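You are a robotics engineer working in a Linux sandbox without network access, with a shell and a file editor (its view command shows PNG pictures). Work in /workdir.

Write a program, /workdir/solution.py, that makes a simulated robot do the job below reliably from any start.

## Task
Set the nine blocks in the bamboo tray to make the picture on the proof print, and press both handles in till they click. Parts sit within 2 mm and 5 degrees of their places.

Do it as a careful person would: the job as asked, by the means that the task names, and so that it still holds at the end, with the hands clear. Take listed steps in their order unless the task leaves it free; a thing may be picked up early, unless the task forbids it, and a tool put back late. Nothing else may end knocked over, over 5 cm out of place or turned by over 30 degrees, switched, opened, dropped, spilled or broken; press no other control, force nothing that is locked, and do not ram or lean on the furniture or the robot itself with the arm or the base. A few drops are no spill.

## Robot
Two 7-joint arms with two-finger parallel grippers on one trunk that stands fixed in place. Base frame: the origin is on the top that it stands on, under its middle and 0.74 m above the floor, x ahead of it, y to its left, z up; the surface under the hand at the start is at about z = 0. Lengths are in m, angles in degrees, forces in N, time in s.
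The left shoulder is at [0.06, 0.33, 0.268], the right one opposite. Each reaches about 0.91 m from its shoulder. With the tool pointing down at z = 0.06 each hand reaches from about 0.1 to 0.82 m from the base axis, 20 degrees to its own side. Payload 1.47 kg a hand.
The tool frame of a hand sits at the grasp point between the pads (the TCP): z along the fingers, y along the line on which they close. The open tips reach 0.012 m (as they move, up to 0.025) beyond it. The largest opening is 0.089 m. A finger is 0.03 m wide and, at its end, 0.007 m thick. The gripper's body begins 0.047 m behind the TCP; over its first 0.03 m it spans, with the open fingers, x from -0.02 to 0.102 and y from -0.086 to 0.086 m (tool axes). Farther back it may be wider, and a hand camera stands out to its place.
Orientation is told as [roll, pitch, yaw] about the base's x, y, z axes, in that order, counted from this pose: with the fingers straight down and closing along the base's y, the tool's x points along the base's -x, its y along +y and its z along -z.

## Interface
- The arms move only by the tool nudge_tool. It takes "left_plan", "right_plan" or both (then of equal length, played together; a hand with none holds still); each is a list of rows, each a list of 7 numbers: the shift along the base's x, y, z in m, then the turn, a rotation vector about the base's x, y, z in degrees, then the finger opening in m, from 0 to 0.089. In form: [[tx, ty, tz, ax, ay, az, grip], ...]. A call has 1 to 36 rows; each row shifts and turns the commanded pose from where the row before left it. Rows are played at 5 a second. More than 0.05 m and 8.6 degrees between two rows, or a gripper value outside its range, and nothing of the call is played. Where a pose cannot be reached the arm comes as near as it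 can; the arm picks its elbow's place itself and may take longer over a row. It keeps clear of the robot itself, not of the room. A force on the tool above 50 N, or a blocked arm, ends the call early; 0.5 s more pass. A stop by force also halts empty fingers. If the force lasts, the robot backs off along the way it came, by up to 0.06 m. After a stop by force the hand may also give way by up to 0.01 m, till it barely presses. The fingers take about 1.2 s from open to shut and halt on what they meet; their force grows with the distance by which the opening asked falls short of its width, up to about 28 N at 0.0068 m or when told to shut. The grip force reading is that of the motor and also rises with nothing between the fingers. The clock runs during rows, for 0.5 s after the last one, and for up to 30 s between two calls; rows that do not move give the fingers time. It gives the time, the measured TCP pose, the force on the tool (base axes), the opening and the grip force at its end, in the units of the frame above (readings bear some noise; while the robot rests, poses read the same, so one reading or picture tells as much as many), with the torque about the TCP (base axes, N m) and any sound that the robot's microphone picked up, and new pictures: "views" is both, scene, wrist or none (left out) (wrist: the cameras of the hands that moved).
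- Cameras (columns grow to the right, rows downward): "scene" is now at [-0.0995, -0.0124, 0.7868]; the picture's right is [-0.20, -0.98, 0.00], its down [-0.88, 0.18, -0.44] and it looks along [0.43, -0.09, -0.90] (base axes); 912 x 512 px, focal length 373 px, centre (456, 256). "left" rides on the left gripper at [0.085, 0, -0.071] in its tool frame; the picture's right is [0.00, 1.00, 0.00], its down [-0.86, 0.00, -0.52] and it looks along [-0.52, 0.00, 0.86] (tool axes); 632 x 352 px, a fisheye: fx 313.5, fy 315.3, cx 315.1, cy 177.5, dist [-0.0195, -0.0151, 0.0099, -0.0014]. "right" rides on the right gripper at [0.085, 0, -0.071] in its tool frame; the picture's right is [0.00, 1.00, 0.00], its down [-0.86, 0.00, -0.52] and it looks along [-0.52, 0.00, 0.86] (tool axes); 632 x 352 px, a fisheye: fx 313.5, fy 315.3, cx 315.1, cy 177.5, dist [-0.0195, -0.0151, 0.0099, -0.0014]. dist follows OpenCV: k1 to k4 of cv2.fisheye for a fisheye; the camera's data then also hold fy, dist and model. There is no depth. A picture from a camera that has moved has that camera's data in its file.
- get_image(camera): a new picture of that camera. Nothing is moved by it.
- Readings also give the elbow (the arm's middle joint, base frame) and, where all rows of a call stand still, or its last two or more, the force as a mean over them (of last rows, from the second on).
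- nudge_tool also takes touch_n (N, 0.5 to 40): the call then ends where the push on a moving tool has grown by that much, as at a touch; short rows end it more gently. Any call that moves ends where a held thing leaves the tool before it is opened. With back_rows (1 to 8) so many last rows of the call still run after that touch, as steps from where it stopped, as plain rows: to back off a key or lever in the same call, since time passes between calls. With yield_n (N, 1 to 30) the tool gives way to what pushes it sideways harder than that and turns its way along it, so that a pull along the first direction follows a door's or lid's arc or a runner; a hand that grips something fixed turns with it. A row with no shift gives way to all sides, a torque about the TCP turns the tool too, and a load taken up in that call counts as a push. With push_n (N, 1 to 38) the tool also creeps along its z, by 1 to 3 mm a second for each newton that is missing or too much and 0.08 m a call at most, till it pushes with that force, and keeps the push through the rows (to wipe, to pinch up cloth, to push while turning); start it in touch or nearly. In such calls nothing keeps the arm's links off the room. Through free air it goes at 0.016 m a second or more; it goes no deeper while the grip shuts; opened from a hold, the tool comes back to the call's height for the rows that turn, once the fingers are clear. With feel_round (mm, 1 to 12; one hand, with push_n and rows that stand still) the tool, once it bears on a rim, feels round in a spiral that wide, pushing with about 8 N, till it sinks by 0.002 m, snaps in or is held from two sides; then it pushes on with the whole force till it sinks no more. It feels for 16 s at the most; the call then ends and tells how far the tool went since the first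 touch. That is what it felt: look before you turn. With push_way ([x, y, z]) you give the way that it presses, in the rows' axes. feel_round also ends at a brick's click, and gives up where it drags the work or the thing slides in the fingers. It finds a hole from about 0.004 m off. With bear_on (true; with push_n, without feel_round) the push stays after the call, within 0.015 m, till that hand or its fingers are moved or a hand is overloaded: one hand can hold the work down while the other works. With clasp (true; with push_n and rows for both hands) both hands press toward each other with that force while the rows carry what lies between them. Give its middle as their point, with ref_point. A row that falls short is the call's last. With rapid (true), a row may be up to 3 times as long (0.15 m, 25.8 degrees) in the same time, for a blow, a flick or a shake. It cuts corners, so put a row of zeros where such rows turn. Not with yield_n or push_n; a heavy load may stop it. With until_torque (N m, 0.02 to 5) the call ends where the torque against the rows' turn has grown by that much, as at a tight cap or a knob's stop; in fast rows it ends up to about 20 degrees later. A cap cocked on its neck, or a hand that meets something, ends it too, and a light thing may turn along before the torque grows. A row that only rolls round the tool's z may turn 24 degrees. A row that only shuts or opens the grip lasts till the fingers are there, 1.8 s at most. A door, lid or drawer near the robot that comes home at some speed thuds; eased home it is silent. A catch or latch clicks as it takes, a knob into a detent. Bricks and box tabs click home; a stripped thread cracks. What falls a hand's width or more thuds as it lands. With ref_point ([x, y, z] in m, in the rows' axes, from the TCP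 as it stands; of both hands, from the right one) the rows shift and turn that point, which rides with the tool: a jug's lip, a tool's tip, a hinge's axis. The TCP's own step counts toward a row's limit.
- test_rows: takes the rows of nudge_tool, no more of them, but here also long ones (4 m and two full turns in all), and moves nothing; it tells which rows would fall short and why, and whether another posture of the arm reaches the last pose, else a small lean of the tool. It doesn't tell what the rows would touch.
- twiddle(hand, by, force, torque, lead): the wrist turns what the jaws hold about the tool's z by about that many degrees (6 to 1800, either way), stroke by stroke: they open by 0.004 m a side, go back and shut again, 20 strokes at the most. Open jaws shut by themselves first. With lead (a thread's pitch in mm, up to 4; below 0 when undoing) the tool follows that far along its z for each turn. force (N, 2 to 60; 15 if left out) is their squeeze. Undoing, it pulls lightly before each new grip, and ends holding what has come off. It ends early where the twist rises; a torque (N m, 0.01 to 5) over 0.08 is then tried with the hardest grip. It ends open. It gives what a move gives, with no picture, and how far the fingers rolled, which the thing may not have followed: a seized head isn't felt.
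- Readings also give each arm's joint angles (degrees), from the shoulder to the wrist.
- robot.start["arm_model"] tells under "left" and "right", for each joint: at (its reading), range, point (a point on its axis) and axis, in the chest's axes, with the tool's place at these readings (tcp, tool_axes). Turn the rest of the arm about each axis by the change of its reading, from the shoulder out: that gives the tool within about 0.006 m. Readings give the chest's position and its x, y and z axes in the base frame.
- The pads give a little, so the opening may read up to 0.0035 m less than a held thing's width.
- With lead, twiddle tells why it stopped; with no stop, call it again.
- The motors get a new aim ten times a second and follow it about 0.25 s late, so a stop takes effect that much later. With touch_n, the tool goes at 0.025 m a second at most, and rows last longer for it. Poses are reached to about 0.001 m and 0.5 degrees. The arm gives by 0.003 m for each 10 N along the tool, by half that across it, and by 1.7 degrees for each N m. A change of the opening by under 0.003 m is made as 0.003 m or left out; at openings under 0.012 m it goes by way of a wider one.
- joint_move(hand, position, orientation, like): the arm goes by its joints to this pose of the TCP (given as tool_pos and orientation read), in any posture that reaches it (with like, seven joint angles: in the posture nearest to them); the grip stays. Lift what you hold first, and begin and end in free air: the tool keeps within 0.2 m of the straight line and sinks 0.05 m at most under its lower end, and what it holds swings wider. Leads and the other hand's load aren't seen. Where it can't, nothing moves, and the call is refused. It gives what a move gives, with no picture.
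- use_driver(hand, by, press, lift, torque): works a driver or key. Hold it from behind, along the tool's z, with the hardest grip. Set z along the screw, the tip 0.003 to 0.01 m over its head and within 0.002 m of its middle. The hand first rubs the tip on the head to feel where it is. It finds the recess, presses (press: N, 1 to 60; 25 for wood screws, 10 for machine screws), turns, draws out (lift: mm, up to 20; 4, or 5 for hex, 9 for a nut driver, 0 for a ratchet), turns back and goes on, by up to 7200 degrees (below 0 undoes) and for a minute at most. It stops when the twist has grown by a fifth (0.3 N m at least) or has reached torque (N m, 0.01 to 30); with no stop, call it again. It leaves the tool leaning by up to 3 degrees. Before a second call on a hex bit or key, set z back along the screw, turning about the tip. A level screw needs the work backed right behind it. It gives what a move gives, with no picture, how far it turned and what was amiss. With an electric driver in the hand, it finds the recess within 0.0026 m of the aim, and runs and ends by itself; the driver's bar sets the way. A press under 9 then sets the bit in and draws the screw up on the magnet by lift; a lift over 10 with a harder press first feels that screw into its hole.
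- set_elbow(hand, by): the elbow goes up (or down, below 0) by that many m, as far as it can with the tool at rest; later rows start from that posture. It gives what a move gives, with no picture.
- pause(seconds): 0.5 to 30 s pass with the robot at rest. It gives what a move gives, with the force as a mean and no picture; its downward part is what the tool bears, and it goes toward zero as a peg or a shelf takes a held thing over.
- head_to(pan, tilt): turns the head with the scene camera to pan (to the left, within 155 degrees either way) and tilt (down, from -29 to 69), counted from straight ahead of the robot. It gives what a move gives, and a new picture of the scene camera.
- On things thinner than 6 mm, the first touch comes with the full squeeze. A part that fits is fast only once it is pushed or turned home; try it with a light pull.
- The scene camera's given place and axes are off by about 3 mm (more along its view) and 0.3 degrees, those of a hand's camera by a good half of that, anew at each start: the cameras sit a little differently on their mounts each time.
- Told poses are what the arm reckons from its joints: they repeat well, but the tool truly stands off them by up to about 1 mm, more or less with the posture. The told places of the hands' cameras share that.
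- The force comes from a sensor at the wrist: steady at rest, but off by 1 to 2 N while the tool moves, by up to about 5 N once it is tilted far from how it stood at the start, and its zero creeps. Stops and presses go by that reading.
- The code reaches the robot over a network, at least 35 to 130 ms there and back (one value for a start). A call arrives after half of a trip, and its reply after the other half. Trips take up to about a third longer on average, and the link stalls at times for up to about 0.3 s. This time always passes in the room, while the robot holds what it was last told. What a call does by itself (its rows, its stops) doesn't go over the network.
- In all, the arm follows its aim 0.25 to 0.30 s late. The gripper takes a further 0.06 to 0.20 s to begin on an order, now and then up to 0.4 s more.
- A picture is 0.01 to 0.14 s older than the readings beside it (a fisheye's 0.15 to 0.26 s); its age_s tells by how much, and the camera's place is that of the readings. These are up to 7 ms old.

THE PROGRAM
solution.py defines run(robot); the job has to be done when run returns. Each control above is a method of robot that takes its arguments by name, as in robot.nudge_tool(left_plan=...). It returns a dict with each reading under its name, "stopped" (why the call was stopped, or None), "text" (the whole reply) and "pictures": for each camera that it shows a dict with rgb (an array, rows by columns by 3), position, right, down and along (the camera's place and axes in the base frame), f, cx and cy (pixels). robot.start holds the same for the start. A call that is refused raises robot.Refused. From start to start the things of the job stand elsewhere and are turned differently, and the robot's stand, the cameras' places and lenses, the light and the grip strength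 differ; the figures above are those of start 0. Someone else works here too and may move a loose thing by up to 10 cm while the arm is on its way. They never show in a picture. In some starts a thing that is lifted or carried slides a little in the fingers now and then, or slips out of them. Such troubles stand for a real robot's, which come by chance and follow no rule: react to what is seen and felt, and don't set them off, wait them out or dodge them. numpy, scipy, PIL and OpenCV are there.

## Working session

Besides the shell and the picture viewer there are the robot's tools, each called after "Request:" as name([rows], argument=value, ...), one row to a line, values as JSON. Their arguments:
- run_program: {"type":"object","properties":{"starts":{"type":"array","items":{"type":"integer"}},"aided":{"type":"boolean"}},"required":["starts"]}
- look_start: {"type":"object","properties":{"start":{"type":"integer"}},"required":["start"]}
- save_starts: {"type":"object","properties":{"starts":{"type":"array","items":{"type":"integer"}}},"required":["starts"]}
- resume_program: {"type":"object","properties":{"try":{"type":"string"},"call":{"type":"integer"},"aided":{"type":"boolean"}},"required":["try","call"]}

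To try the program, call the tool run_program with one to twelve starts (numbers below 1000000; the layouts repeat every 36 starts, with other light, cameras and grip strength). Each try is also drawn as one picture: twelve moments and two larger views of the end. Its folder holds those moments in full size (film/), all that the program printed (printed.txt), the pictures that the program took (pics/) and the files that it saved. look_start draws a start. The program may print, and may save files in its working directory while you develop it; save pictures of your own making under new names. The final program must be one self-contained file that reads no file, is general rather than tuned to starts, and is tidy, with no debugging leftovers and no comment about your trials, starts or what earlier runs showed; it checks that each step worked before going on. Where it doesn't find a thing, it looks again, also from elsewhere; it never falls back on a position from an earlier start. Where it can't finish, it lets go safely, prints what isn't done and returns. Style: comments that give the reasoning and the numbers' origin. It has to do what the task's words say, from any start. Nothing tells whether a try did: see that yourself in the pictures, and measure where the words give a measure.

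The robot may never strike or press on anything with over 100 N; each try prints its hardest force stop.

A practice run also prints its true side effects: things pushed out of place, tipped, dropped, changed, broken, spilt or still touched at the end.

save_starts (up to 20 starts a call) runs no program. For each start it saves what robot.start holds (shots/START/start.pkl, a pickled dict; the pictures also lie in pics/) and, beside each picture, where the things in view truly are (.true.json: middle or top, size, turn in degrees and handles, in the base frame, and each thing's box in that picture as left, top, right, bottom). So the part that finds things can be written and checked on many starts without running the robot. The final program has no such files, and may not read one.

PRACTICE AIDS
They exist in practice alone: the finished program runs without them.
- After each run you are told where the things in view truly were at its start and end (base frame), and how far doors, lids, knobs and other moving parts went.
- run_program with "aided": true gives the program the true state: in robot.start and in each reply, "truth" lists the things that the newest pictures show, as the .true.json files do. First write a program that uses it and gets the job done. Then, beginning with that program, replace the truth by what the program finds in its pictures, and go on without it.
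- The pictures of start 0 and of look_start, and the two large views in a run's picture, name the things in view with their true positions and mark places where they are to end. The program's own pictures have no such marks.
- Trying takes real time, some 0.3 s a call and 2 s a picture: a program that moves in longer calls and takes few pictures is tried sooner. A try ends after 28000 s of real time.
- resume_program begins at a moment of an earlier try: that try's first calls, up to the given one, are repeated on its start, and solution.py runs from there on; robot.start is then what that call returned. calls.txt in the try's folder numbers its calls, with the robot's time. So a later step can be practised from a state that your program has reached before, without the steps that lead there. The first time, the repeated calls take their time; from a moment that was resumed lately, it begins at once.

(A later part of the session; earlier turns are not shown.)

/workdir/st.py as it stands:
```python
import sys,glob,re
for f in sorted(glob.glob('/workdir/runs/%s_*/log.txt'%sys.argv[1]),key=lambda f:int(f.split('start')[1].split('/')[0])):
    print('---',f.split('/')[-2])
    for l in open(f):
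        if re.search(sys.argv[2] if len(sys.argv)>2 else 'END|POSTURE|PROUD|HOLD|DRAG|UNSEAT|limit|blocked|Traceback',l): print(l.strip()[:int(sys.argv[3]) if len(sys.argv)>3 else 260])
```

Request:
run_program(starts=[1,9,34,19,2,4,5,6,7,11], aided=true)

```text
start 1: the program ran to its end; ended at 1432 s after 1015 calls; force stops 0; side effects: none; picture: runs/020_start1/film.png
truly, at the start (base frame, m): bamboo tray middle [0.353, -0.112, 0.018], turned 178.0 degrees; blue picture block middle [0.31, -0.285, 0.017], turned -93.0 degrees; white picture block middle [0.266, 0.108, 0.017], turned 121.0 degrees; yellow picture block middle [0.454, 0.125, 0.012], turned 179.0 degrees; green picture block middle [0.036, -0.183, 0.006], turned 156.0 degrees; red picture block middle [0.451, 0.063, 0.013], turned -5.0 degrees; orange picture block middle [0.138, -0.189, 0.006], turned -125.0 degrees; teal picture block middle [0.509, -0.348, 0.006], turned -161.0 degrees; purple picture block middle [0.378, 0.053, 0.017], turned 152.0 degrees; pink picture block middle [0.097, 0.076, 0.006], turned -12.0 degrees; tray handle middle [0.31, -0.362, 0.035], turned -90.0 degrees; tray handle middle [0.202, -0.413, 0.018], turned 140.0 degrees; proof print middle [0.605, -0.118, 0.133], turned -87.0 degrees; picture work board middle [0.31, -0.1, 0.011], turned -90.0 degrees
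truly, at the end (base frame, m): bamboo tray middle [0.354, -0.112, 0.018], turned 179.0 degrees; blue picture block middle [0.296, -0.05, 0.029], turned -1.0 degrees; white picture block middle [0.356, -0.052, 0.028], turned -1.0 degrees; yellow picture block middle [0.416, -0.053, 0.027], turned -1.0 degrees; green picture block middle [0.294, -0.111, 0.029], turned -1.0 degrees; red picture block middle [0.354, -0.111, 0.028], turned -1.0 degrees; orange picture block middle [0.414, -0.113, 0.027], turned -2.0 degrees; teal picture block middle [0.293, -0.17, 0.029], turned -2.0 degrees; purple picture block middle [0.352, -0.172, 0.028], turned -1.0 degrees; pink picture block middle [0.413, -0.174, 0.027], turned -1.0 degrees; tray handle middle [0.462, -0.114, 0.039], turned -2.0 degrees; tray handle middle [0.246, -0.109, 0.041], turned 179.0 degrees; white printed t-shirt middle [0.236, 0.566, 0.024], its own corners (two of the hem, then the upper outer ends) [[0.229, 0.595, 0.001], [0.217, 0.573, 0.001], [0.259, 0.516, 0.001], [0.155, 0.582, 0.007]], the middle of its top edge [0.297, 0.566, 0.01], 23% lying open
Done: the nine blocks make the picture, and both handles have clicked home.

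start 9: the program ran to its end; ended at 1094 s after 673 calls; force stops 0; side effects: none; picture: runs/020_start9/film.png
truly, at the start (base frame, m): bamboo tray middle [0.309, -0.076, 0.018], turned -2.0 degrees; blue picture block middle [0.132, -0.12, 0.016], turned -34.0 degrees; white picture block middle [0.191, 0.285, 0.017], turned 80.0 degrees; yellow picture block middle [0.409, 0.088, 0.012], turned -106.0 degrees; green picture block middle [0.117, -0.231, 0.012], turned 103.0 degrees; red picture block middle [0.23, 0.131, 0.017], turned 104.0 degrees; orange picture block middle [0.46, 0.237, 0.006], turned -152.0 degrees; teal picture block middle [0.404, -0.257, 0.012], turned -7.0 degrees; purple picture block middle [0.023, 0.112, 0.006], turned -46.0 degrees; pink picture block middle [0.269, 0.293, 0.017], turned 109.0 degrees; tray handle middle [0.172, -0.363, 0.018], turned 171.0 degrees; tray handle middle [0.351, -0.387, 0.018], turned -152.0 degrees; proof print middle [0.559, -0.078, 0.133], turned -91.0 degrees; picture work board middle [0.26, -0.048, 0.011], turned -90.0 degrees
truly, at the end (base frame, m): bamboo tray middle [0.309, -0.076, 0.018], turned -2.0 degrees; blue picture block middle [0.251, -0.014, 0.029], turned -2.0 degrees; white picture block middle [0.311, -0.015, 0.028], turned -2.0 degrees; yellow picture block middle [0.371, -0.017, 0.027], turned -1.0 degrees; green picture block middle [0.249, -0.074, 0.029], turned -1.0 degrees; red picture block middle [0.31, -0.076, 0.028], turned -2.0 degrees; orange picture block middle [0.369, -0.077, 0.027], turned -2.0 degrees; teal picture block middle [0.248, -0.134, 0.029], turned -1.0 degrees; purple picture block middle [0.308, -0.135, 0.028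], turned -1.0 degrees; pink picture block middle [0.368, -0.137, 0.027], turned -2.0 degrees; tray handle middle [0.417, -0.079, 0.039], turned -2.0 degrees; tray handle middle [0.201, -0.073, 0.041], turned 178.0 degrees
Done: the nine blocks make the picture, and both handles have clicked home.

start 34: the program ran to its end; ended at 2541 s after 1267 calls; force stops 0; side effects: none; picture: runs/020_start34/film.png
truly, at the start (base frame, m): bamboo tray middle [0.267, -0.133, 0.018], turned -9.0 degrees; blue picture block middle [0.458, -0.22, 0.012], turned -21.0 degrees; white picture block middle [0.245, 0.253, 0.013], turned -78.0 degrees; yellow picture block middle [0.208, 0.048, 0.017], turned -162.0 degrees; green picture block middle [0.343, -0.301, 0.017], turned 52.0 degrees; red picture block middle [0.366, 0.029, 0.017], turned -52.0 degrees; orange picture block middle [0.471, 0.191, 0.012], turned -43.0 degrees; teal picture block middle [0.426, -0.324, 0.017], turned 101.0 degrees; purple picture block middle [0.081, 0.094, 0.006], turned -111.0 degrees; pink picture block middle [0.278, 0.055, 0.017], turned -96.0 degrees; tray handle middle [0.429, -0.411, 0.018], turned -48.0 degrees; tray handle middle [0.292, -0.513, 0.007], turned -130.0 degrees; proof print middle [0.621, -0.117, 0.133], turned -89.0 degrees; picture work board middle [0.313, -0.115, 0.011], turned -92.0 degrees
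truly, at the end (base frame, m): bamboo tray middle [0.267, -0.133, 0.018], turned -9.0 degrees; blue picture block middle [0.217, -0.065, 0.027], turned -9.0 degrees; white picture block middle [0.277, -0.074, 0.028], turned -9.0 degrees; yellow picture block middle [0.336, -0.083, 0.029], turned -9.0 degrees; green picture block middle [0.207, -0.124, 0.027], turned -9.0 degrees; red picture block middle [0.267, -0.133, 0.028], turned -9.0 degrees; orange picture block middle [0.326, -0.143, 0.029], turned -9.0 degrees; teal picture block middle [0.198, -0.184, 0.027], turned -9.0 degrees; purple picture block middle [0.258, -0.193, 0.028], turned -9.0 degrees; pink picture block middle [0.317, -0.202, 0.029], turned -9.0 degrees; tray handle middle [0.359, 0.031, 0.026], turned -122.0 degrees; tray handle middle [0.366, 0.043, 0.018], turned -170.0 degrees; white printed t-shirt middle [0.236, 0.565, 0.024], its own corners (two of the hem, then the upper outer ends) [[0.229, 0.595, 0.001], [0.217, 0.573, 0.001], [0.26, 0.516, 0.001], [0.156, 0.581, 0.007]], the middle of its top edge [0.297, 0.566, 0.01], 23% lying open
Not done: not in place: handle 1, handle 2.

start 19: the program ran to its end; ended at 1034 s after 638 calls; force stops 0; side effects: none; picture: runs/020_start19/film.png
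truly, at the start (base frame, m): bamboo tray middle [0.264, -0.056, 0.018], turned -178.0 degrees; blue picture block middle [0.471, -0.264, 0.006], turned -177.0 degrees; white picture block middle [0.331, 0.314, 0.014], turned -39.0 degrees; yellow picture block middle [0.225, 0.149, 0.017], turned -64.0 degrees; green picture block middle [0.193, -0.291, 0.017], turned -164.0 degrees; red picture block middle [0.15, 0.238, 0.012], turned -128.0 degrees; orange picture block middle [0.504, 0.131, 0.006], turned 59.0 degrees; teal picture block middle [0.387, -0.23, 0.017], turned -92.0 degrees; purple picture block middle [0.339, 0.196, 0.017], turned -98.0 degrees; pink picture block middle [0.488, 0.283, 0.006], turned 121.0 degrees; tray handle middle [0.277, -0.428, 0.015], turned -56.0 degrees; tray handle middle [0.295, -0.238, 0.018], turned -55.0 degrees; proof print middle [0.619, -0.072, 0.133], turned -88.0 degrees; picture work board middle [0.304, -0.046, 0.011], turned -89.0 degrees; white printed t-shirt middle [0.236, 0.616, 0.024], its own corners (two of the hem, then the upper outer ends) [[0.229, 0.645, 0.001], [0.217, 0.623, 0.001], [0.259, 0.566, 0.001], [0.155, 0.632, 0.007]], the middle of its top edge [0.297, 0.616, 0.01], 23% lying open
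truly, at the end (base frame, m): bamboo tray middle [0.264, -0.056, 0.018], turned -178.0 degrees; blue picture block middle [0.325, -0.114, 0.029], turned -178.0 degrees; white picture block middle [0.265, -0.116, 0.028], turned -178.0 degrees; yellow picture block middle [0.205, -0.119, 0.027], turned -178.0 degrees; green picture block middle [0.324, -0.053, 0.029], turned -178.0 degrees; red picture block middle [0.264, -0.057, 0.028], turned -178.0 degrees; orange picture block middle [0.203, -0.058, 0.027], turned -178.0 degrees; teal picture block middle [0.321, 0.006, 0.029], turned -178.0 degrees; purple picture block middle [0.261, 0.004, 0.028], turned -178.0 degrees; pink picture block middle [0.202, 0.002, 0.027], turned -178.0 degrees; tray handle middle [0.156, -0.06, 0.039], turned -178.0 degrees; tray handle middle [0.371, -0.052, 0.041], turned 2.0 degrees
Done: the nine blocks make the picture, and both handles have clicked home.

start 2: the program ran to its end; ended at 1033 s after 679 calls; force stops 0; side effects: none; picture: runs/020_start2/film.png
truly, at the start (base frame, m): bamboo tray middle [0.321, -0.129, 0.019], turned -90.0 degrees; blue picture block middle [0.445, -0.404, 0.015], turned -133.0 degrees; white picture block middle [0.388, 0.128, 0.017], turned -90.0 degrees; yellow picture block middle [0.465, 0.16, 0.012], turned -101.0 degrees; green picture block middle [0.173, -0.275, 0.013], turned 23.0 degrees; red picture block middle [0.356, 0.214, 0.017], turned 11.0 degrees; orange picture block middle [0.233, 0.128, 0.017], turned 79.0 degrees; teal picture block middle [0.34, -0.498, 0.012], turned -75.0 degrees; purple picture block middle [0.323, 0.042, 0.017], turned -113.0 degrees; pink picture block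 middle [0.089, 0.056, 0.006], turned 46.0 degrees; tray handle middle [0.494, -0.321, 0.007], turned 92.0 degrees; tray handle middle [0.216, -0.447, 0.018], turned -173.0 degrees; picture work board middle [0.316, -0.129, 0.011], turned -90.0 degrees; proof print middle [0.607, -0.062, 0.133], turned -97.0 degrees
truly, at the end (base frame, m): bamboo tray middle [0.321, -0.129, 0.019], turned -90.0 degrees; blue picture block middle [0.381, -0.07, 0.029], turned -91.0 degrees; white picture block middle [0.381, -0.13, 0.029], turned -90.0 degrees; yellow picture block middle [0.381, -0.19, 0.029], turned -91.0 degrees; green picture block middle [0.322, -0.069, 0.029], turned -91.0 degrees; red picture block middle [0.322, -0.128, 0.029], turned -91.0 degrees; orange picture block middle [0.321, -0.189, 0.029], turned -90.0 degrees; teal picture block middle [0.262, -0.069, 0.029], turned -90.0 degrees; purple picture block middle [0.261, -0.128, 0.029], turned -90.0 degrees; pink picture block middle [0.26, -0.189, 0.029], turned -90.0 degrees; tray handle middle [0.32, -0.237, 0.041], turned -90.0 degrees; tray handle middle [0.322, -0.021, 0.041], turned -90.0 degrees; white printed t-shirt middle [0.236, 0.566, 0.024], its own corners (two of the hem, then the upper outer ends) [[0.229, 0.595, 0.001], [0.217, 0.573, 0.001], [0.259, 0.516, 0.001], [0.155, 0.582, 0.007]], the middle of its top edge [0.297, 0.566, 0.01], 23% lying open
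Done: the nine blocks make the picture, and both handles have clicked home.

start 4: the program ran to its end; ended at 963 s after 624 calls; force stops 0; side effects: none; picture: runs/020_start4/film.png
truly, at the start (base frame, m): bamboo tray middle [0.352, -0.087, 0.019], turned -89.0 degrees; blue picture block middle [0.043, -0.192, 0.006], turned -50.0 degrees; white picture block middle [0.305, 0.19, 0.017], turned 73.0 degrees; yellow picture block middle [0.044, 0.143, 0.006], turned 109.0 degrees; green picture block middle [0.283, -0.294, 0.017], turned 52.0 degrees; red picture block middle [0.292, 0.255, 0.017], turned 177.0 degrees; orange picture block middle [0.306, 0.088, 0.017], turned -164.0 degrees; teal picture block middle [0.243, -0.512, 0.006], turned 79.0 degrees; purple picture block middle [0.442, 0.139, 0.017], turned 44.0 degrees; pink picture block middle [0.447, 0.235, 0.017], turned -95.0 degrees; tray handle middle [0.447, -0.331, 0.018], turned 166.0 degrees; tray handle middle [0.457, -0.399, 0.018], turned 55.0 degrees; proof print middle [0.605, -0.042, 0.133], turned -84.0 degrees; picture work board middle [0.347, -0.087, 0.011], turned -89.0 degrees
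truly, at the end (base frame, m): bamboo tray middle [0.352, -0.087, 0.019], turned -89.0 degrees; blue picture block middle [0.412, -0.025, 0.029], turned -89.0 degrees; white picture block middle [0.412, -0.086, 0.029], turned -89.0 degrees; yellow picture block middle [0.413, -0.146, 0.029], turned -89.0 degrees; green picture block middle [0.352, -0.027, 0.029], turned -89.0 degrees; red picture block middle [0.352, -0.087, 0.029], turned -89.0 degrees; orange picture block middle [0.352, -0.147, 0.029], turned -89.0 degrees; teal picture block middle [0.292, -0.027, 0.029], turned -89.0 degrees; purple picture block middle [0.292, -0.087, 0.029], turned -89.0 degrees; pink picture block middle [0.293, -0.148, 0.029], turned -89.0 degrees; tray handle middle [0.354, -0.194, 0.041], turned -89.0 degrees; tray handle middle [0.35, 0.021, 0.041], turned -89.0 degrees; white printed t-shirt middle [0.236, 0.566, 0.024], its own corners (two of the hem, then the upper outer ends) [[0.229, 0.595, 0.001], [0.217, 0.573, 0.001], [0.259, 0.516, 0.001], [0.155, 0.582, 0.007]], the middle of its top edge [0.297, 0.566, 0.01], 23% lying open
Done: the nine blocks make the picture, and both handles have clicked home.

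start 5: the program ran to its end; ended at 1423 s after 868 calls; force stops 0; side effects: none; picture: runs/020_start5/film.png
truly, at the start (base frame, m): bamboo tray middle [0.315, -0.2, 0.019], turned -90.0 degrees; blue picture block middle [0.187, -0.389, 0.017], turned -148.0 degrees; white picture block middle [0.325, 0.042, 0.017], turned 77.0 degrees; yellow picture block middle [0.452, -0.023, 0.013], turned -12.0 degrees; green picture block middle [0.378, -0.599, 0.006], turned 89.0 degrees; red picture block middle [0.419, 0.049, 0.017], turned -73.0 degrees; orange picture block middle [0.223, 0.069, 0.017], turned 158.0 degrees; teal picture block middle [0.459, -0.346, 0.012], turned -10.0 degrees; purple picture block middle [0.112, -0.049, 0.006], turned -26.0 degrees; pink picture block middle [0.287, 0.16, 0.014], turned -68.0 degrees; tray handle middle [0.405, -0.496, 0.018], turned -6.0 degrees; tray handle middle [0.263, -0.599, 0.007], turned -31.0 degrees; proof print middle [0.61, -0.256, 0.133], turned -96.0 degrees; picture work board middle [0.31, -0.2, 0.011], turned -90.0 degrees
truly, at the end (base frame, m): bamboo tray middle [0.315, -0.2, 0.019], turned -90.0 degrees; blue picture block middle [0.375, -0.14, 0.029], turned -90.0 degrees; white picture block middle [0.375, -0.199, 0.029], turned -90.0 degrees; yellow picture block middle [0.375, -0.259, 0.029], turned -90.0 degrees; green picture block middle [0.315, -0.139, 0.029], turned -90.0 degrees; red picture block middle [0.315, -0.2, 0.029], turned -91.0 degrees; orange picture block middle [0.315, -0.26, 0.029], turned -90.0 degrees; teal picture block middle [0.255, -0.14, 0.029], turned -91.0 degrees; purple picture block middle [0.255, -0.2, 0.029],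 turned -90.0 degrees; pink picture block middle [0.255, -0.26, 0.029], turned -90.0 degrees; tray handle middle [0.315, -0.308, 0.041], turned -90.0 degrees; tray handle middle [0.315, -0.092, 0.041], turned -90.0 degrees; white printed t-shirt middle [0.236, 0.466, 0.024], its own corners (two of the hem, then the upper outer ends) [[0.229, 0.495, 0.001], [0.217, 0.473, 0.001], [0.259, 0.416, 0.001], [0.156, 0.482, 0.007]], the middle of its top edge [0.297, 0.466, 0.01], 23% lying open; picture work board middle [0.31, -0.2, 0.011], turned -90.0 degrees
Done: the nine blocks make the picture, and both handles have clicked home.

start 6: the program ran to its end; ended at 1491 s after 891 calls; force stops 0; side effects: none; picture: runs/020_start6/film.png
truly, at the start (base frame, m): bamboo tray middle [0.315, -0.2, 0.019], turned -90.0 degrees; blue picture block middle [0.186, -0.407, 0.017], turned -177.0 degrees; white picture block middle [0.202, 0.105, 0.017], turned 0.0 degrees; yellow picture block middle [0.554, 0.065, 0.006], turned 112.0 degrees; green picture block middle [0.109, -0.582, 0.006], turned 144.0 degrees; red picture block middle [0.461, -0.022, 0.006], turned -179.0 degrees; orange picture block middle [0.349, 0.076, 0.017], turned -50.0 degrees; teal picture block middle [0.407, -0.523, 0.017], turned -72.0 degrees; purple picture block middle [0.28, 0.096, 0.017], turned -88.0 degrees; pink picture block middle [0.271, 0.171, 0.012], turned -5.0 degrees; tray handle middle [0.21, -0.491, 0.018], turned -26.0 degrees; tray handle middle [0.332, -0.594, 0.014], turned -136.0 degrees; proof print middle [0.606, -0.163, 0.133], turned -93.0 degrees; picture work board middle [0.31, -0.2, 0.011], turned -90.0 degrees
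truly, at the end (base frame, m): bamboo tray middle [0.316, -0.2, 0.019], turned -90.0 degrees; blue picture block middle [0.376, -0.14, 0.029], turned -90.0 degrees; white picture block middle [0.376, -0.2, 0.029], turned -90.0 degrees; yellow picture block middle [0.376, -0.26, 0.029], turned -90.0 degrees; green picture block middle [0.316, -0.14, 0.029], turned -89.0 degrees; red picture block middle [0.316, -0.2, 0.029], turned -90.0 degrees; orange picture block middle [0.315, -0.26, 0.029], turned -91.0 degrees; teal picture block middle [0.256, -0.14, 0.029], turned -90.0 degrees; purple picture block middle [0.256, -0.2, 0.029], turned -89.0 degrees; pink picture block middle [0.256, -0.26, 0.029], turned -89.0 degrees; tray handle middle [0.316, -0.092, 0.041], turned -90.0 degrees; tray handle middle [0.315, -0.308, 0.041], turned 90.0 degrees; white printed t-shirt middle [0.236, 0.466, 0.024], its own corners (two of the hem, then the upper outer ends) [[0.229, 0.495, 0.001], [0.217, 0.473, 0.001], [0.259, 0.416, 0.001], [0.156, 0.482, 0.007]], the middle of its top edge [0.297, 0.466, 0.01], 23% lying open; picture work board middle [0.31, -0.2, 0.011], turned -90.0 degrees
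Done: the nine blocks make the picture, and both handles have clicked home.

start 7: the program ran to its end; ended at 1254 s after 798 calls; force stops 0; side effects: none; picture: runs/020_start7/film.png
truly, at the start (base frame, m): bamboo tray middle [0.326, -0.027, 0.019], turned -90.0 degrees; blue picture block middle [0.332, -0.392, 0.013], turned 171.0 degrees; white picture block middle [0.255, 0.321, 0.017], turned -48.0 degrees; yellow picture block middle [0.43, 0.199, 0.017], turned -119.0 degrees; green picture block middle [0.188, -0.294, 0.015], turned 15.0 degrees; red picture block middle [0.353, 0.313, 0.017], turned 145.0 degrees; orange picture block middle [0.216, 0.232, 0.017], turned 76.0 degrees; teal picture block middle [0.434, -0.195, 0.017], turned -162.0 degrees; purple picture block middle [0.088, 0.147, 0.006], turned -13.0 degrees; pink picture block middle [0.334, 0.198, 0.017], turned 144.0 degrees; tray handle middle [0.147, -0.162, 0.007], turned 4.0 degrees; tray handle middle [0.402, -0.299, 0.018], turned -177.0 degrees; proof print middle [0.59, 0.016, 0.133], turned -88.0 degrees; picture work board middle [0.321, -0.027, 0.011], turned -90.0 degrees; white printed t-shirt middle [0.236, 0.665, 0.024], its own corners (two of the hem, then the upper outer ends) [[0.229, 0.695, 0.001], [0.217, 0.673, 0.001], [0.26, 0.616, 0.001], [0.156, 0.681, 0.007]], the middle of its top edge [0.297, 0.666, 0.01], 23% lying open
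truly, at the end (base frame, m): bamboo tray middle [0.326, -0.027, 0.019], turned -90.0 degrees; blue picture block middle [0.386, 0.033, 0.029], turned -90.0 degrees; white picture block middle [0.386, -0.028, 0.029], turned -90.0 degrees; yellow picture block middle [0.386, -0.087, 0.029], turned -90.0 degrees; green picture block middle [0.326, 0.032, 0.029], turned -90.0 degrees; red picture block middle [0.326, -0.027, 0.029], turned -90.0 degrees; orange picture block middle [0.326, -0.088, 0.029], turned -90.0 degrees; teal picture block middle [0.266, 0.033, 0.029], turned -90.0 degrees; purple picture block middle [0.265, -0.027, 0.029], turned -90.0 degrees; pink picture block middle [0.266, -0.087, 0.029], turned -90.0 degrees; tray handle middle [0.326, -0.135, 0.041], turned -90.0 degrees; tray handle middle [0.326, 0.081, 0.041], turned -90.0 degrees
Done: the nine blocks make the picture, and both handles have clicked home.

start 11: the program ran to its end; ended at 953 s after 627 calls; force stops 0; side effects: none; picture: runs/020_start11/film.png
truly, at the start (base frame, m): bamboo tray middle [0.302, -0.001, 0.019], turned 93.0 degrees; blue picture block middle [0.118, -0.18, 0.006], turned -77.0 degrees; white picture block middle [0.1, 0.176, 0.006], turned 97.0 degrees; yellow picture block middle [0.39, 0.185, 0.017], turned -87.0 degrees; green picture block middle [0.416, -0.295, 0.017], turned -126.0 degrees; red picture block middle [0.456, 0.214, 0.012], turned -176.0 degrees; orange picture block middle [0.425, 0.286, 0.017], turned -83.0 degrees; teal picture block middle [0.333, -0.183, 0.017], turned 137.0 degrees; purple picture block middle [0.351, 0.356, 0.015], turned 2.0 degrees; pink picture block middle [0.219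, 0.267, 0.017], turned -1.0 degrees; tray handle middle [0.472, -0.2, 0.007], turned -1.0 degrees; tray handle middle [0.222, -0.359, 0.016], turned -90.0 degrees; proof print middle [0.614, -0.021, 0.133], turned -93.0 degrees; picture work board middle [0.31, 0.0, 0.011], turned -90.0 degrees; white printed t-shirt middle [0.236, 0.666, 0.024], its own corners (two of the hem, then the upper outer ends) [[0.229, 0.695, 0.001], [0.217, 0.673, 0.001], [0.259, 0.616, 0.001], [0.155, 0.682, 0.007]], the middle of its top edge [0.297, 0.666, 0.01], 23% lying open
truly, at the end (base frame, m): bamboo tray middle [0.302, -0.001, 0.019], turned 93.0 degrees; blue picture block middle [0.359, 0.062, 0.029], turned -87.0 degrees; white picture block middle [0.362, 0.002, 0.029], turned -87.0 degrees; yellow picture block middle [0.366, -0.058, 0.029], turned -87.0 degrees; green picture block middle [0.3, 0.059, 0.029], turned -87.0 degrees; red picture block middle [0.302, -0.001, 0.029], turned -88.0 degrees; orange picture block middle [0.306, -0.061, 0.029], turned -87.0 degrees; teal picture block middle [0.24, 0.056, 0.029], turned -87.0 degrees; purple picture block middle [0.242, -0.004, 0.029], turned -86.0 degrees; pink picture block middle [0.245, -0.064, 0.029], turned -87.0 degrees; tray handle middle [0.296, 0.107, 0.041], turned 93.0 degrees; tray handle middle [0.308, -0.109, 0.041], turned -87.0 degrees
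Done: the nine blocks make the picture, and both handles have clicked home.
```

```bash
cd /workdir; ls; ls runs | tail -15; python3 st.py 020; wc -l src/*.py
```

```text
build.py
dev.py
ed.py
exp0.py
exp1.py
exp10.py
exp2.py
exp3.py
exp4.py
exp5.py
exp6.py
exp7.py
exp8.py
exp9.py
explib.py
geo.py
lib0.py
mk.sh
mont.py
pics
rp.py
runs
shots
solution.py
src
src_ctx3
src_ctx4
src_ctx5
st.py
start0
survey.py
survey2.py
sv.py
t_all.py
t_b1.py
t_b2.py
t_b3.py
t_c1.py
t_c2.py
t_c3.py
t_carve.py
t_cast.py
t_f1.py
t_f2.py
t_f3.py
t_h1.py
t_h2.py
t_kin.py
t_motion.py
t_o.py
t_plan.py
t_print.py
t_rect.py
t_rep.py
t_s.py
t_s2.py
t_s3.py
tmp
vt.py
019_start16
019_start24
019_start3
019_start34
019_start9
020_start1
020_start11
020_start19
020_start2
020_start34
020_start4
020_start5
020_start6
020_start7
020_start9
--- 020_start1
329.9   POSTURE 205 right from [56.8, 4.8, 0.4, 130.3, -9.3, 54.9, -20.2] like [ 64.  -1. -35. 137. -14.  51. -50.] got [41.1, -1.1, -11.7, 137.4, -13.0, 51.0, -50.4] 1.4s
1155.6   PROUD [0.4 0.5 0.5 0.7 0.6 0.8 1.  0.9 1.2]
1202.1   POSTURE 879 right from [104.3, -75.4, -64.1, 146.0, 134.4, -48.8, 68.5] like [103. -77. -51. 137.  78.  12.  69.] got [87.8, -59.1, -51.5, 136.5, 92.6, 33.2, 65.3] 2.7s
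1204.8   POSTURE 880 right from [87.8, -59.1, -51.5, 136.5, 92.6, 33.2, 65.3] like [102. -79. -38. 128.  21.  74.  70.] got [63.2, -51.8, -34.7, 124.5, 51.8, 98.2, 42.1] 2.1s
1247.8   HOLD jut -60 right (0.3119 -0.0599 0.1229 y90.3 t132.7) [-0.6 -0.2  0.1]
1329.7   HOLD jut 27 left (0.2962 -0.0509 0.0591 y-1.1 t179.9) [-0.5 -0.9 -0.1]
1428.0   PROUD [ 0.2  0.2  0.4  0.6  0.2 -0.1  0.4  0.3  0.1]
1431.5 END views 137 real 1965 {'block slipped out of fingers': 3, 'block is not seen in its pocke': 1, 'tray is not where it was': 5, 'block does not go in': 1, 'right arm came out in another ': 1, 'joint_move was refused: it fou': 1}
--- 020_start2
722.2   PROUD [-0.9 -0.4 -0.2 -0.7 -0.7 -0.1 -0.9 -0.7 -0.3]
769.5   POSTURE 522 right from [104.1, -75.9, -64.8, 146.3, 134.0, -48.5, 68.3] like [106. -79. -51. 137.  77.  14.  72.] got [87.9, -57.8, -51.2, 136.3, 93.5, 38.3, 68.4] 2.7s
772.2   POSTURE 523 right from [87.9, -57.8, -51.2, 136.3, 93.5, 38.3, 68.4] like [108. -82. -37. 128.  21.  77.  75.] got [54.6, -45.9, -31.7, 122.2, 56.9, 112.0, 40.3] 2.3s
820.6   HOLD jut -118 right (0.2724 -0.0902 0.1230 y-179.6 t132.9) [-0.8  0.1 -0.7]
880.0   POSTURE 586 right from [113.3, -62.1, -43.1, 138.3, -67.4, 81.0, -13.2] like [111. -85. -22. 118. -36. 141. -10.] got [56.9, -61.5, -25.4, 124.3, -24.2, 112.7, -55.8] 2.0s
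926.2   HOLD jut -120 right (0.2714 -0.3057 0.1228 y-179.7 t133.2) [-0.6 -0.2 -0.9]
1025.9   PROUD [-0.7 -0.3 -0.5 -0.4 -0.4 -0.3 -0.2  0.1  0.1]
1032.5 END views 87 real 1402 {'block slipped out of fingers': 3, 'right arm came out in another ': 2, 'joint_move was refused: it fou': 1}
--- 020_start4
669.6   PROUD [-0.1 -0.2  0.  -0.1 -0.  -0.1 -0.3 -0.2 -0.1]
759.2   HOLD jut -116 right (0.3014 -0.0493 0.1237 y179.7 t133.3) [-1.5  0.8  0.7]
858.3   HOLD jut -121 right (0.4069 -0.2600 0.1219 y-1.2 t132.1) [-1.9  0.4  1. ]
960.8   PROUD [-0.6 -0.4 -0.5 -0.2  0.2  0.   0.3  0.8  0.4]
963.0 END views 77 real 1334 {'joint_move was refused: it fou': 3, 'block slipped out of fingers': 1, 'left arm came out in another p': 1}
--- 020_start5
659.3   PROUD [-0.2  0.2  0.3  0.2  0.2  0.3 -0.3  0.5 42.8]
659.3   UNSEAT pink
794.2   PROUD [0.2 0.  0.1 0.6 0.4 0.5 0.7 0.7 0.5]
895.0   HOLD jut -117 right (0.3442 -0.2194 0.1272 y-90.1 t117.7) [0.4 1.4 1. ]
1082.5   HOLD jut -121 left (0.2653 -0.2422 0.1211 y179.6 t132.9) [ 0.8 -0.1  0.2]
1193.6   PROUD [ 0.3  0.2  0.5  0.4  0.7  0.7  0.8  0.7 43.7]
1193.6   UNSEAT pink
1330.1   PROUD [0.9 0.9 1.  0.7 0.6 0.8 0.6 0.5 0.1]
1417.0   PROUD [0.6 0.4 0.7 0.2 0.4 0.5 0.3 0.3 0.4]
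1423.3 END views 96 real 1882 {'block slipped out of fingers': 1, 'joint_move was refused: it fou': 3, 'no clear way for right arm': 1, 'handle slipped out of fingers': 1}
--- 020_start6
1005.3   PROUD [ 0.2  0.1  0.2 -0.2 -0.2 -0.2 -0.6 -0.6 -0.4]
1233.6   HOLD jut -118 right (0.3673 -0.1570 0.1227 y-0.3 t132.6) [ 0.4 -0.1 -1. ]
1384.6   HOLD jut -120 right (0.2977 -0.4005 0.1214 y-135.4 t126.8) [ 0.3 -0.4 -0.8]
1488.7   PROUD [ 0.2 -0.1  0.1  0.2  0.1 -0.   0.6  0.1 -0.1]
1490.7 END views 123 real 2222 {'block slipped out of fingers': 3, 'block does not go in': 1, 'handle slipped out of fingers': 2, 'joint_move was refused: it fou': 2, 'handle cannot be seated from t': 1, 'left arm came out in another p': 1}
--- 020_start7
904.4   PROUD [1.3 1.6 1.6 1.5 1.5 1.7 1.7 1.7 1.8]
918.7   DRAG handle 1 (0.4030 -0.2994 0.0181 y3.1 t90.0) err 0.0 -0.4 0.1 yaw 0.1 tilt 90
1051.0   HOLD jut -119 right (0.2741 0.0116 0.1240 y180.0 t133.5) [-0.8 -0.3 -0.9]
1155.5   HOLD jut -120 right (0.2747 -0.2035 0.1220 y179.8 t133.6) [-0.8 -0.5 -1.1]
1250.3   PROUD [0.9 0.8 0.5 1.  0.9 0.5 0.9 1.  0.7]
1253.9 END views 115 real 1717 {'joint_move was refused: it fou': 3, 'no clear way for right arm': 3, 'block that lies face down is n': 1}
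--- 020_start9
636.2   PROUD [0.6 0.4 0.5 0.7 0.7 0.9 1.  1.1 0.9]
730.8   HOLD jut -65 right (0.2688 -0.0247 0.1217 y89.9 t132.9) [ 1.  -2.   0.5]
752.5   DRAG handle 2 (0.1743 -0.3630 0.0180 y164.2 t90.0) err 2.3 -0.0 0.0 yaw -6.8 tilt 90
809.6   DRAG handle 2 (0.1711 -0.3777 0.0177 y160.4 t90.0) err 0.1 1.3 -0.3 yaw -1.6 tilt 90
996.2   HOLD jut 31 right (0.2476 -0.1341 0.0590 y-91.7 t179.9) [ 0.4 -0.8  0.8]
1087.0   PROUD [0.6 0.5 0.2 0.5 0.5 0.4 0.7 0.4 0.5]
1088.6   POSTURE 671 right from [112.2, -68.6, -49.7, 130.9, -46.6, 103.6, -124.1] like [ 114.  -86.  -21.  118.  -36.  143. -142.] got [83.1, -73.2, -27.3, 121.9, -32.3, 124.6, -170.1] 2.5s
1091.1   POSTURE 672 right from [83.1, -73.2, -27.3, 121.9, -32.3, 124.6, -170.1] like [ 114.  -86.  -21.  118.  -36.  143. -142.] got [83.1, -73.2, -27.3, 121.9, -32.3, 124.6, -170.1] 1.7s
1094.3 END views 83 real 1610 {'block slipped out of fingers': 1, 'handle cannot be seated from t': 1, 'joint_move was refused: it fou': 1, 'no clear way for right arm': 3, 'right arm came out in another ': 2}
--- 020_start11
602.5   PROUD [1.  1.1 1.2 0.7 0.8 0.8 0.7 0.8 0.5]
758.4   HOLD jut -113 right (0.2499 0.0355 0.1255 y177.3 t134.8) [ 0.5 -0.1  0.1]
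856.1   HOLD jut -123 left (0.2541 -0.0441 0.1226 y177.7 t131.8) [ 1.1 -1.1  0.6]
949.6   PROUD [ 0.3  0.1 -0.1  0.1  0.   0.1  0.2 -0.2 -0. ]
952.6 END views 73 real 1293 {'joint_move was refused: it fou': 2, 'left arm came out in another p': 1, 'right arm came out in another ': 1, 'no clear way for right arm': 1}
--- 020_start19
730.5   PROUD [0.5 0.4 0.5 0.5 0.4 0.7 0.7 0.6 0.5]
840.3   HOLD jut 24 right (0.3206 0.0048 0.0588 y-177.8 t180.0) [-0.4 -0.3 -0.3]
938.4   HOLD jut -56 right (0.4413 -0.1004 0.1253 y-90.0 t134.5) [-0.7  0.5  0.4]
1030.7   PROUD [0.2 0.7 0.9 0.5 0.8 0.9 0.6 0.8 1. ]
1033.8 END views 79 real 1559 {'joint_move was refused: it fou': 1, 'block slipped out of fingers': 2}
--- 020_start34
82.3   POSTURE 39 right from [-57.7, -55.8, 21.6, 125.2, 18.4, 107.8, 50.6] like [-88. -53.  58. 125. -52.  22.  38.] got [-61.2, -28.0, 49.3, 121.5, -82.3, 47.3, 51.8] 3.0s
621.6   PROUD [ 0.5 -0.1 -0.4  0.5 -0.  -0.2  0.5  0.1 -0.1]
1137.5   DRAG handle 2 (0.3668 0.0431 0.0181 y-1.7 t89.9) err 0.8 0.1 0.1 yaw -12.7 tilt 90
1229.8   DRAG handle 2 (0.3665 0.0434 0.0179 y-1.7 t90.0) err 0.5 0.4 -0.1 yaw -12.7 tilt 90
1295.6   DRAG handle 2 (0.3673 0.0426 0.0181 y-1.9 t90.0) err 1.3 -0.4 0.1 yaw -12.9 tilt 90
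1329.6   DRAG handle 2 (0.3668 0.0428 0.0181 y-1.6 t89.9) err 0.8 -0.2 0.1 yaw -12.6 tilt 90
1398.2   DRAG handle 2 (0.3674 0.0429 0.0178 y-1.6 t90.0) err 1.4 -0.1 -0.2 yaw -12.6 tilt 90
1515.4   DRAG handle 2 (0.3668 0.0423 0.0178 y-2.0 t90.0) err 0.8 -0.7 -0.2 yaw -13.0 tilt 90
1539.9   DRAG handle 2 (0.3670 0.0425 0.0177 y-1.9 t90.0) err 1.0 -0.5 -0.3 yaw -12.9 tilt 90
1786.3   POSTURE 895 left from [49.7, -93.6, 64.1, 132.7, 41.9, 111.0, 35.7] like [ 48. -92.  29. 139.  13. 115.  62.] got [74.5, -77.8, 28.3, 140.4, 4.5, 109.9, 87.4] 4.9s
1899.7   PROUD [ 0.6  0.5 -0.1  1.   0.5  0.3  1.3  0.9  0.5]
1982.8   PROUD [ 0.6  0.5 -0.1  0.6  0.3  0.1  0.6  0.2  0.2]
2005.0   POSTURE 1018 right from [116.1, -57.2, -45.6, 122.6, -33.4, 106.3, -103.9] like [ 105.  -83.  -24.  119.  -36.  137. -106.] got [58.0, -61.7, -25.9, 124.1, -24.4, 113.2, -145.0] 2.0s
2113.2   DRAG handle 2 (0.3673 0.0429 0.0178 y-1.9 t90.0) err 1.3 -0.1 -0.2 yaw -11.9 tilt 90
2135.2   DRAG handle 2 (0.3671 0.0429 0.0177 y-2.0 t90.0) err 1.1 -0.1 -0.3 yaw -12.0 tilt 90
2153.1   DRAG handle 2 (0.3671 0.0430 0.0180 y-1.9 t89.9) err 1.1 -0.0 -0.0 yaw -11.9 tilt 90
2249.4   DRAG handle 2 (0.3660 0.0437 0.0178 y-2.0 t90.0) err 0.0 0.7 -0.2 yaw -12.0 tilt 90
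2351.3   PROUD [-0.   0.  -0.2  0.3  0.3  0.4  0.7  0.9  0.6]
2441.7   PROUD [0.4 0.2 0.3 0.4 0.5 0.6 0.7 0.8 0.8]
2534.4   PROUD [-0.2 -0.3 -0.2  0.1  0.   0.2  0.2  0.2  0.3]
2540.6 END views 213 real 3618 {'right arm came out in another ': 2, 'handle is not seen in fingers': 2, 'joint_move was refused: it fou': 1, 'handle is nowhere to be seen': 3, 'no finger can get at handle': 11, 'no clear way for left arm': 1, 'not in place: h
   317 src/p1_geometry.py
   638 src/p2_vision.py
   237 src/p3_motion.py
   313 src/p4_scene.py
   567 src/p5_task.py
  2072 total
```

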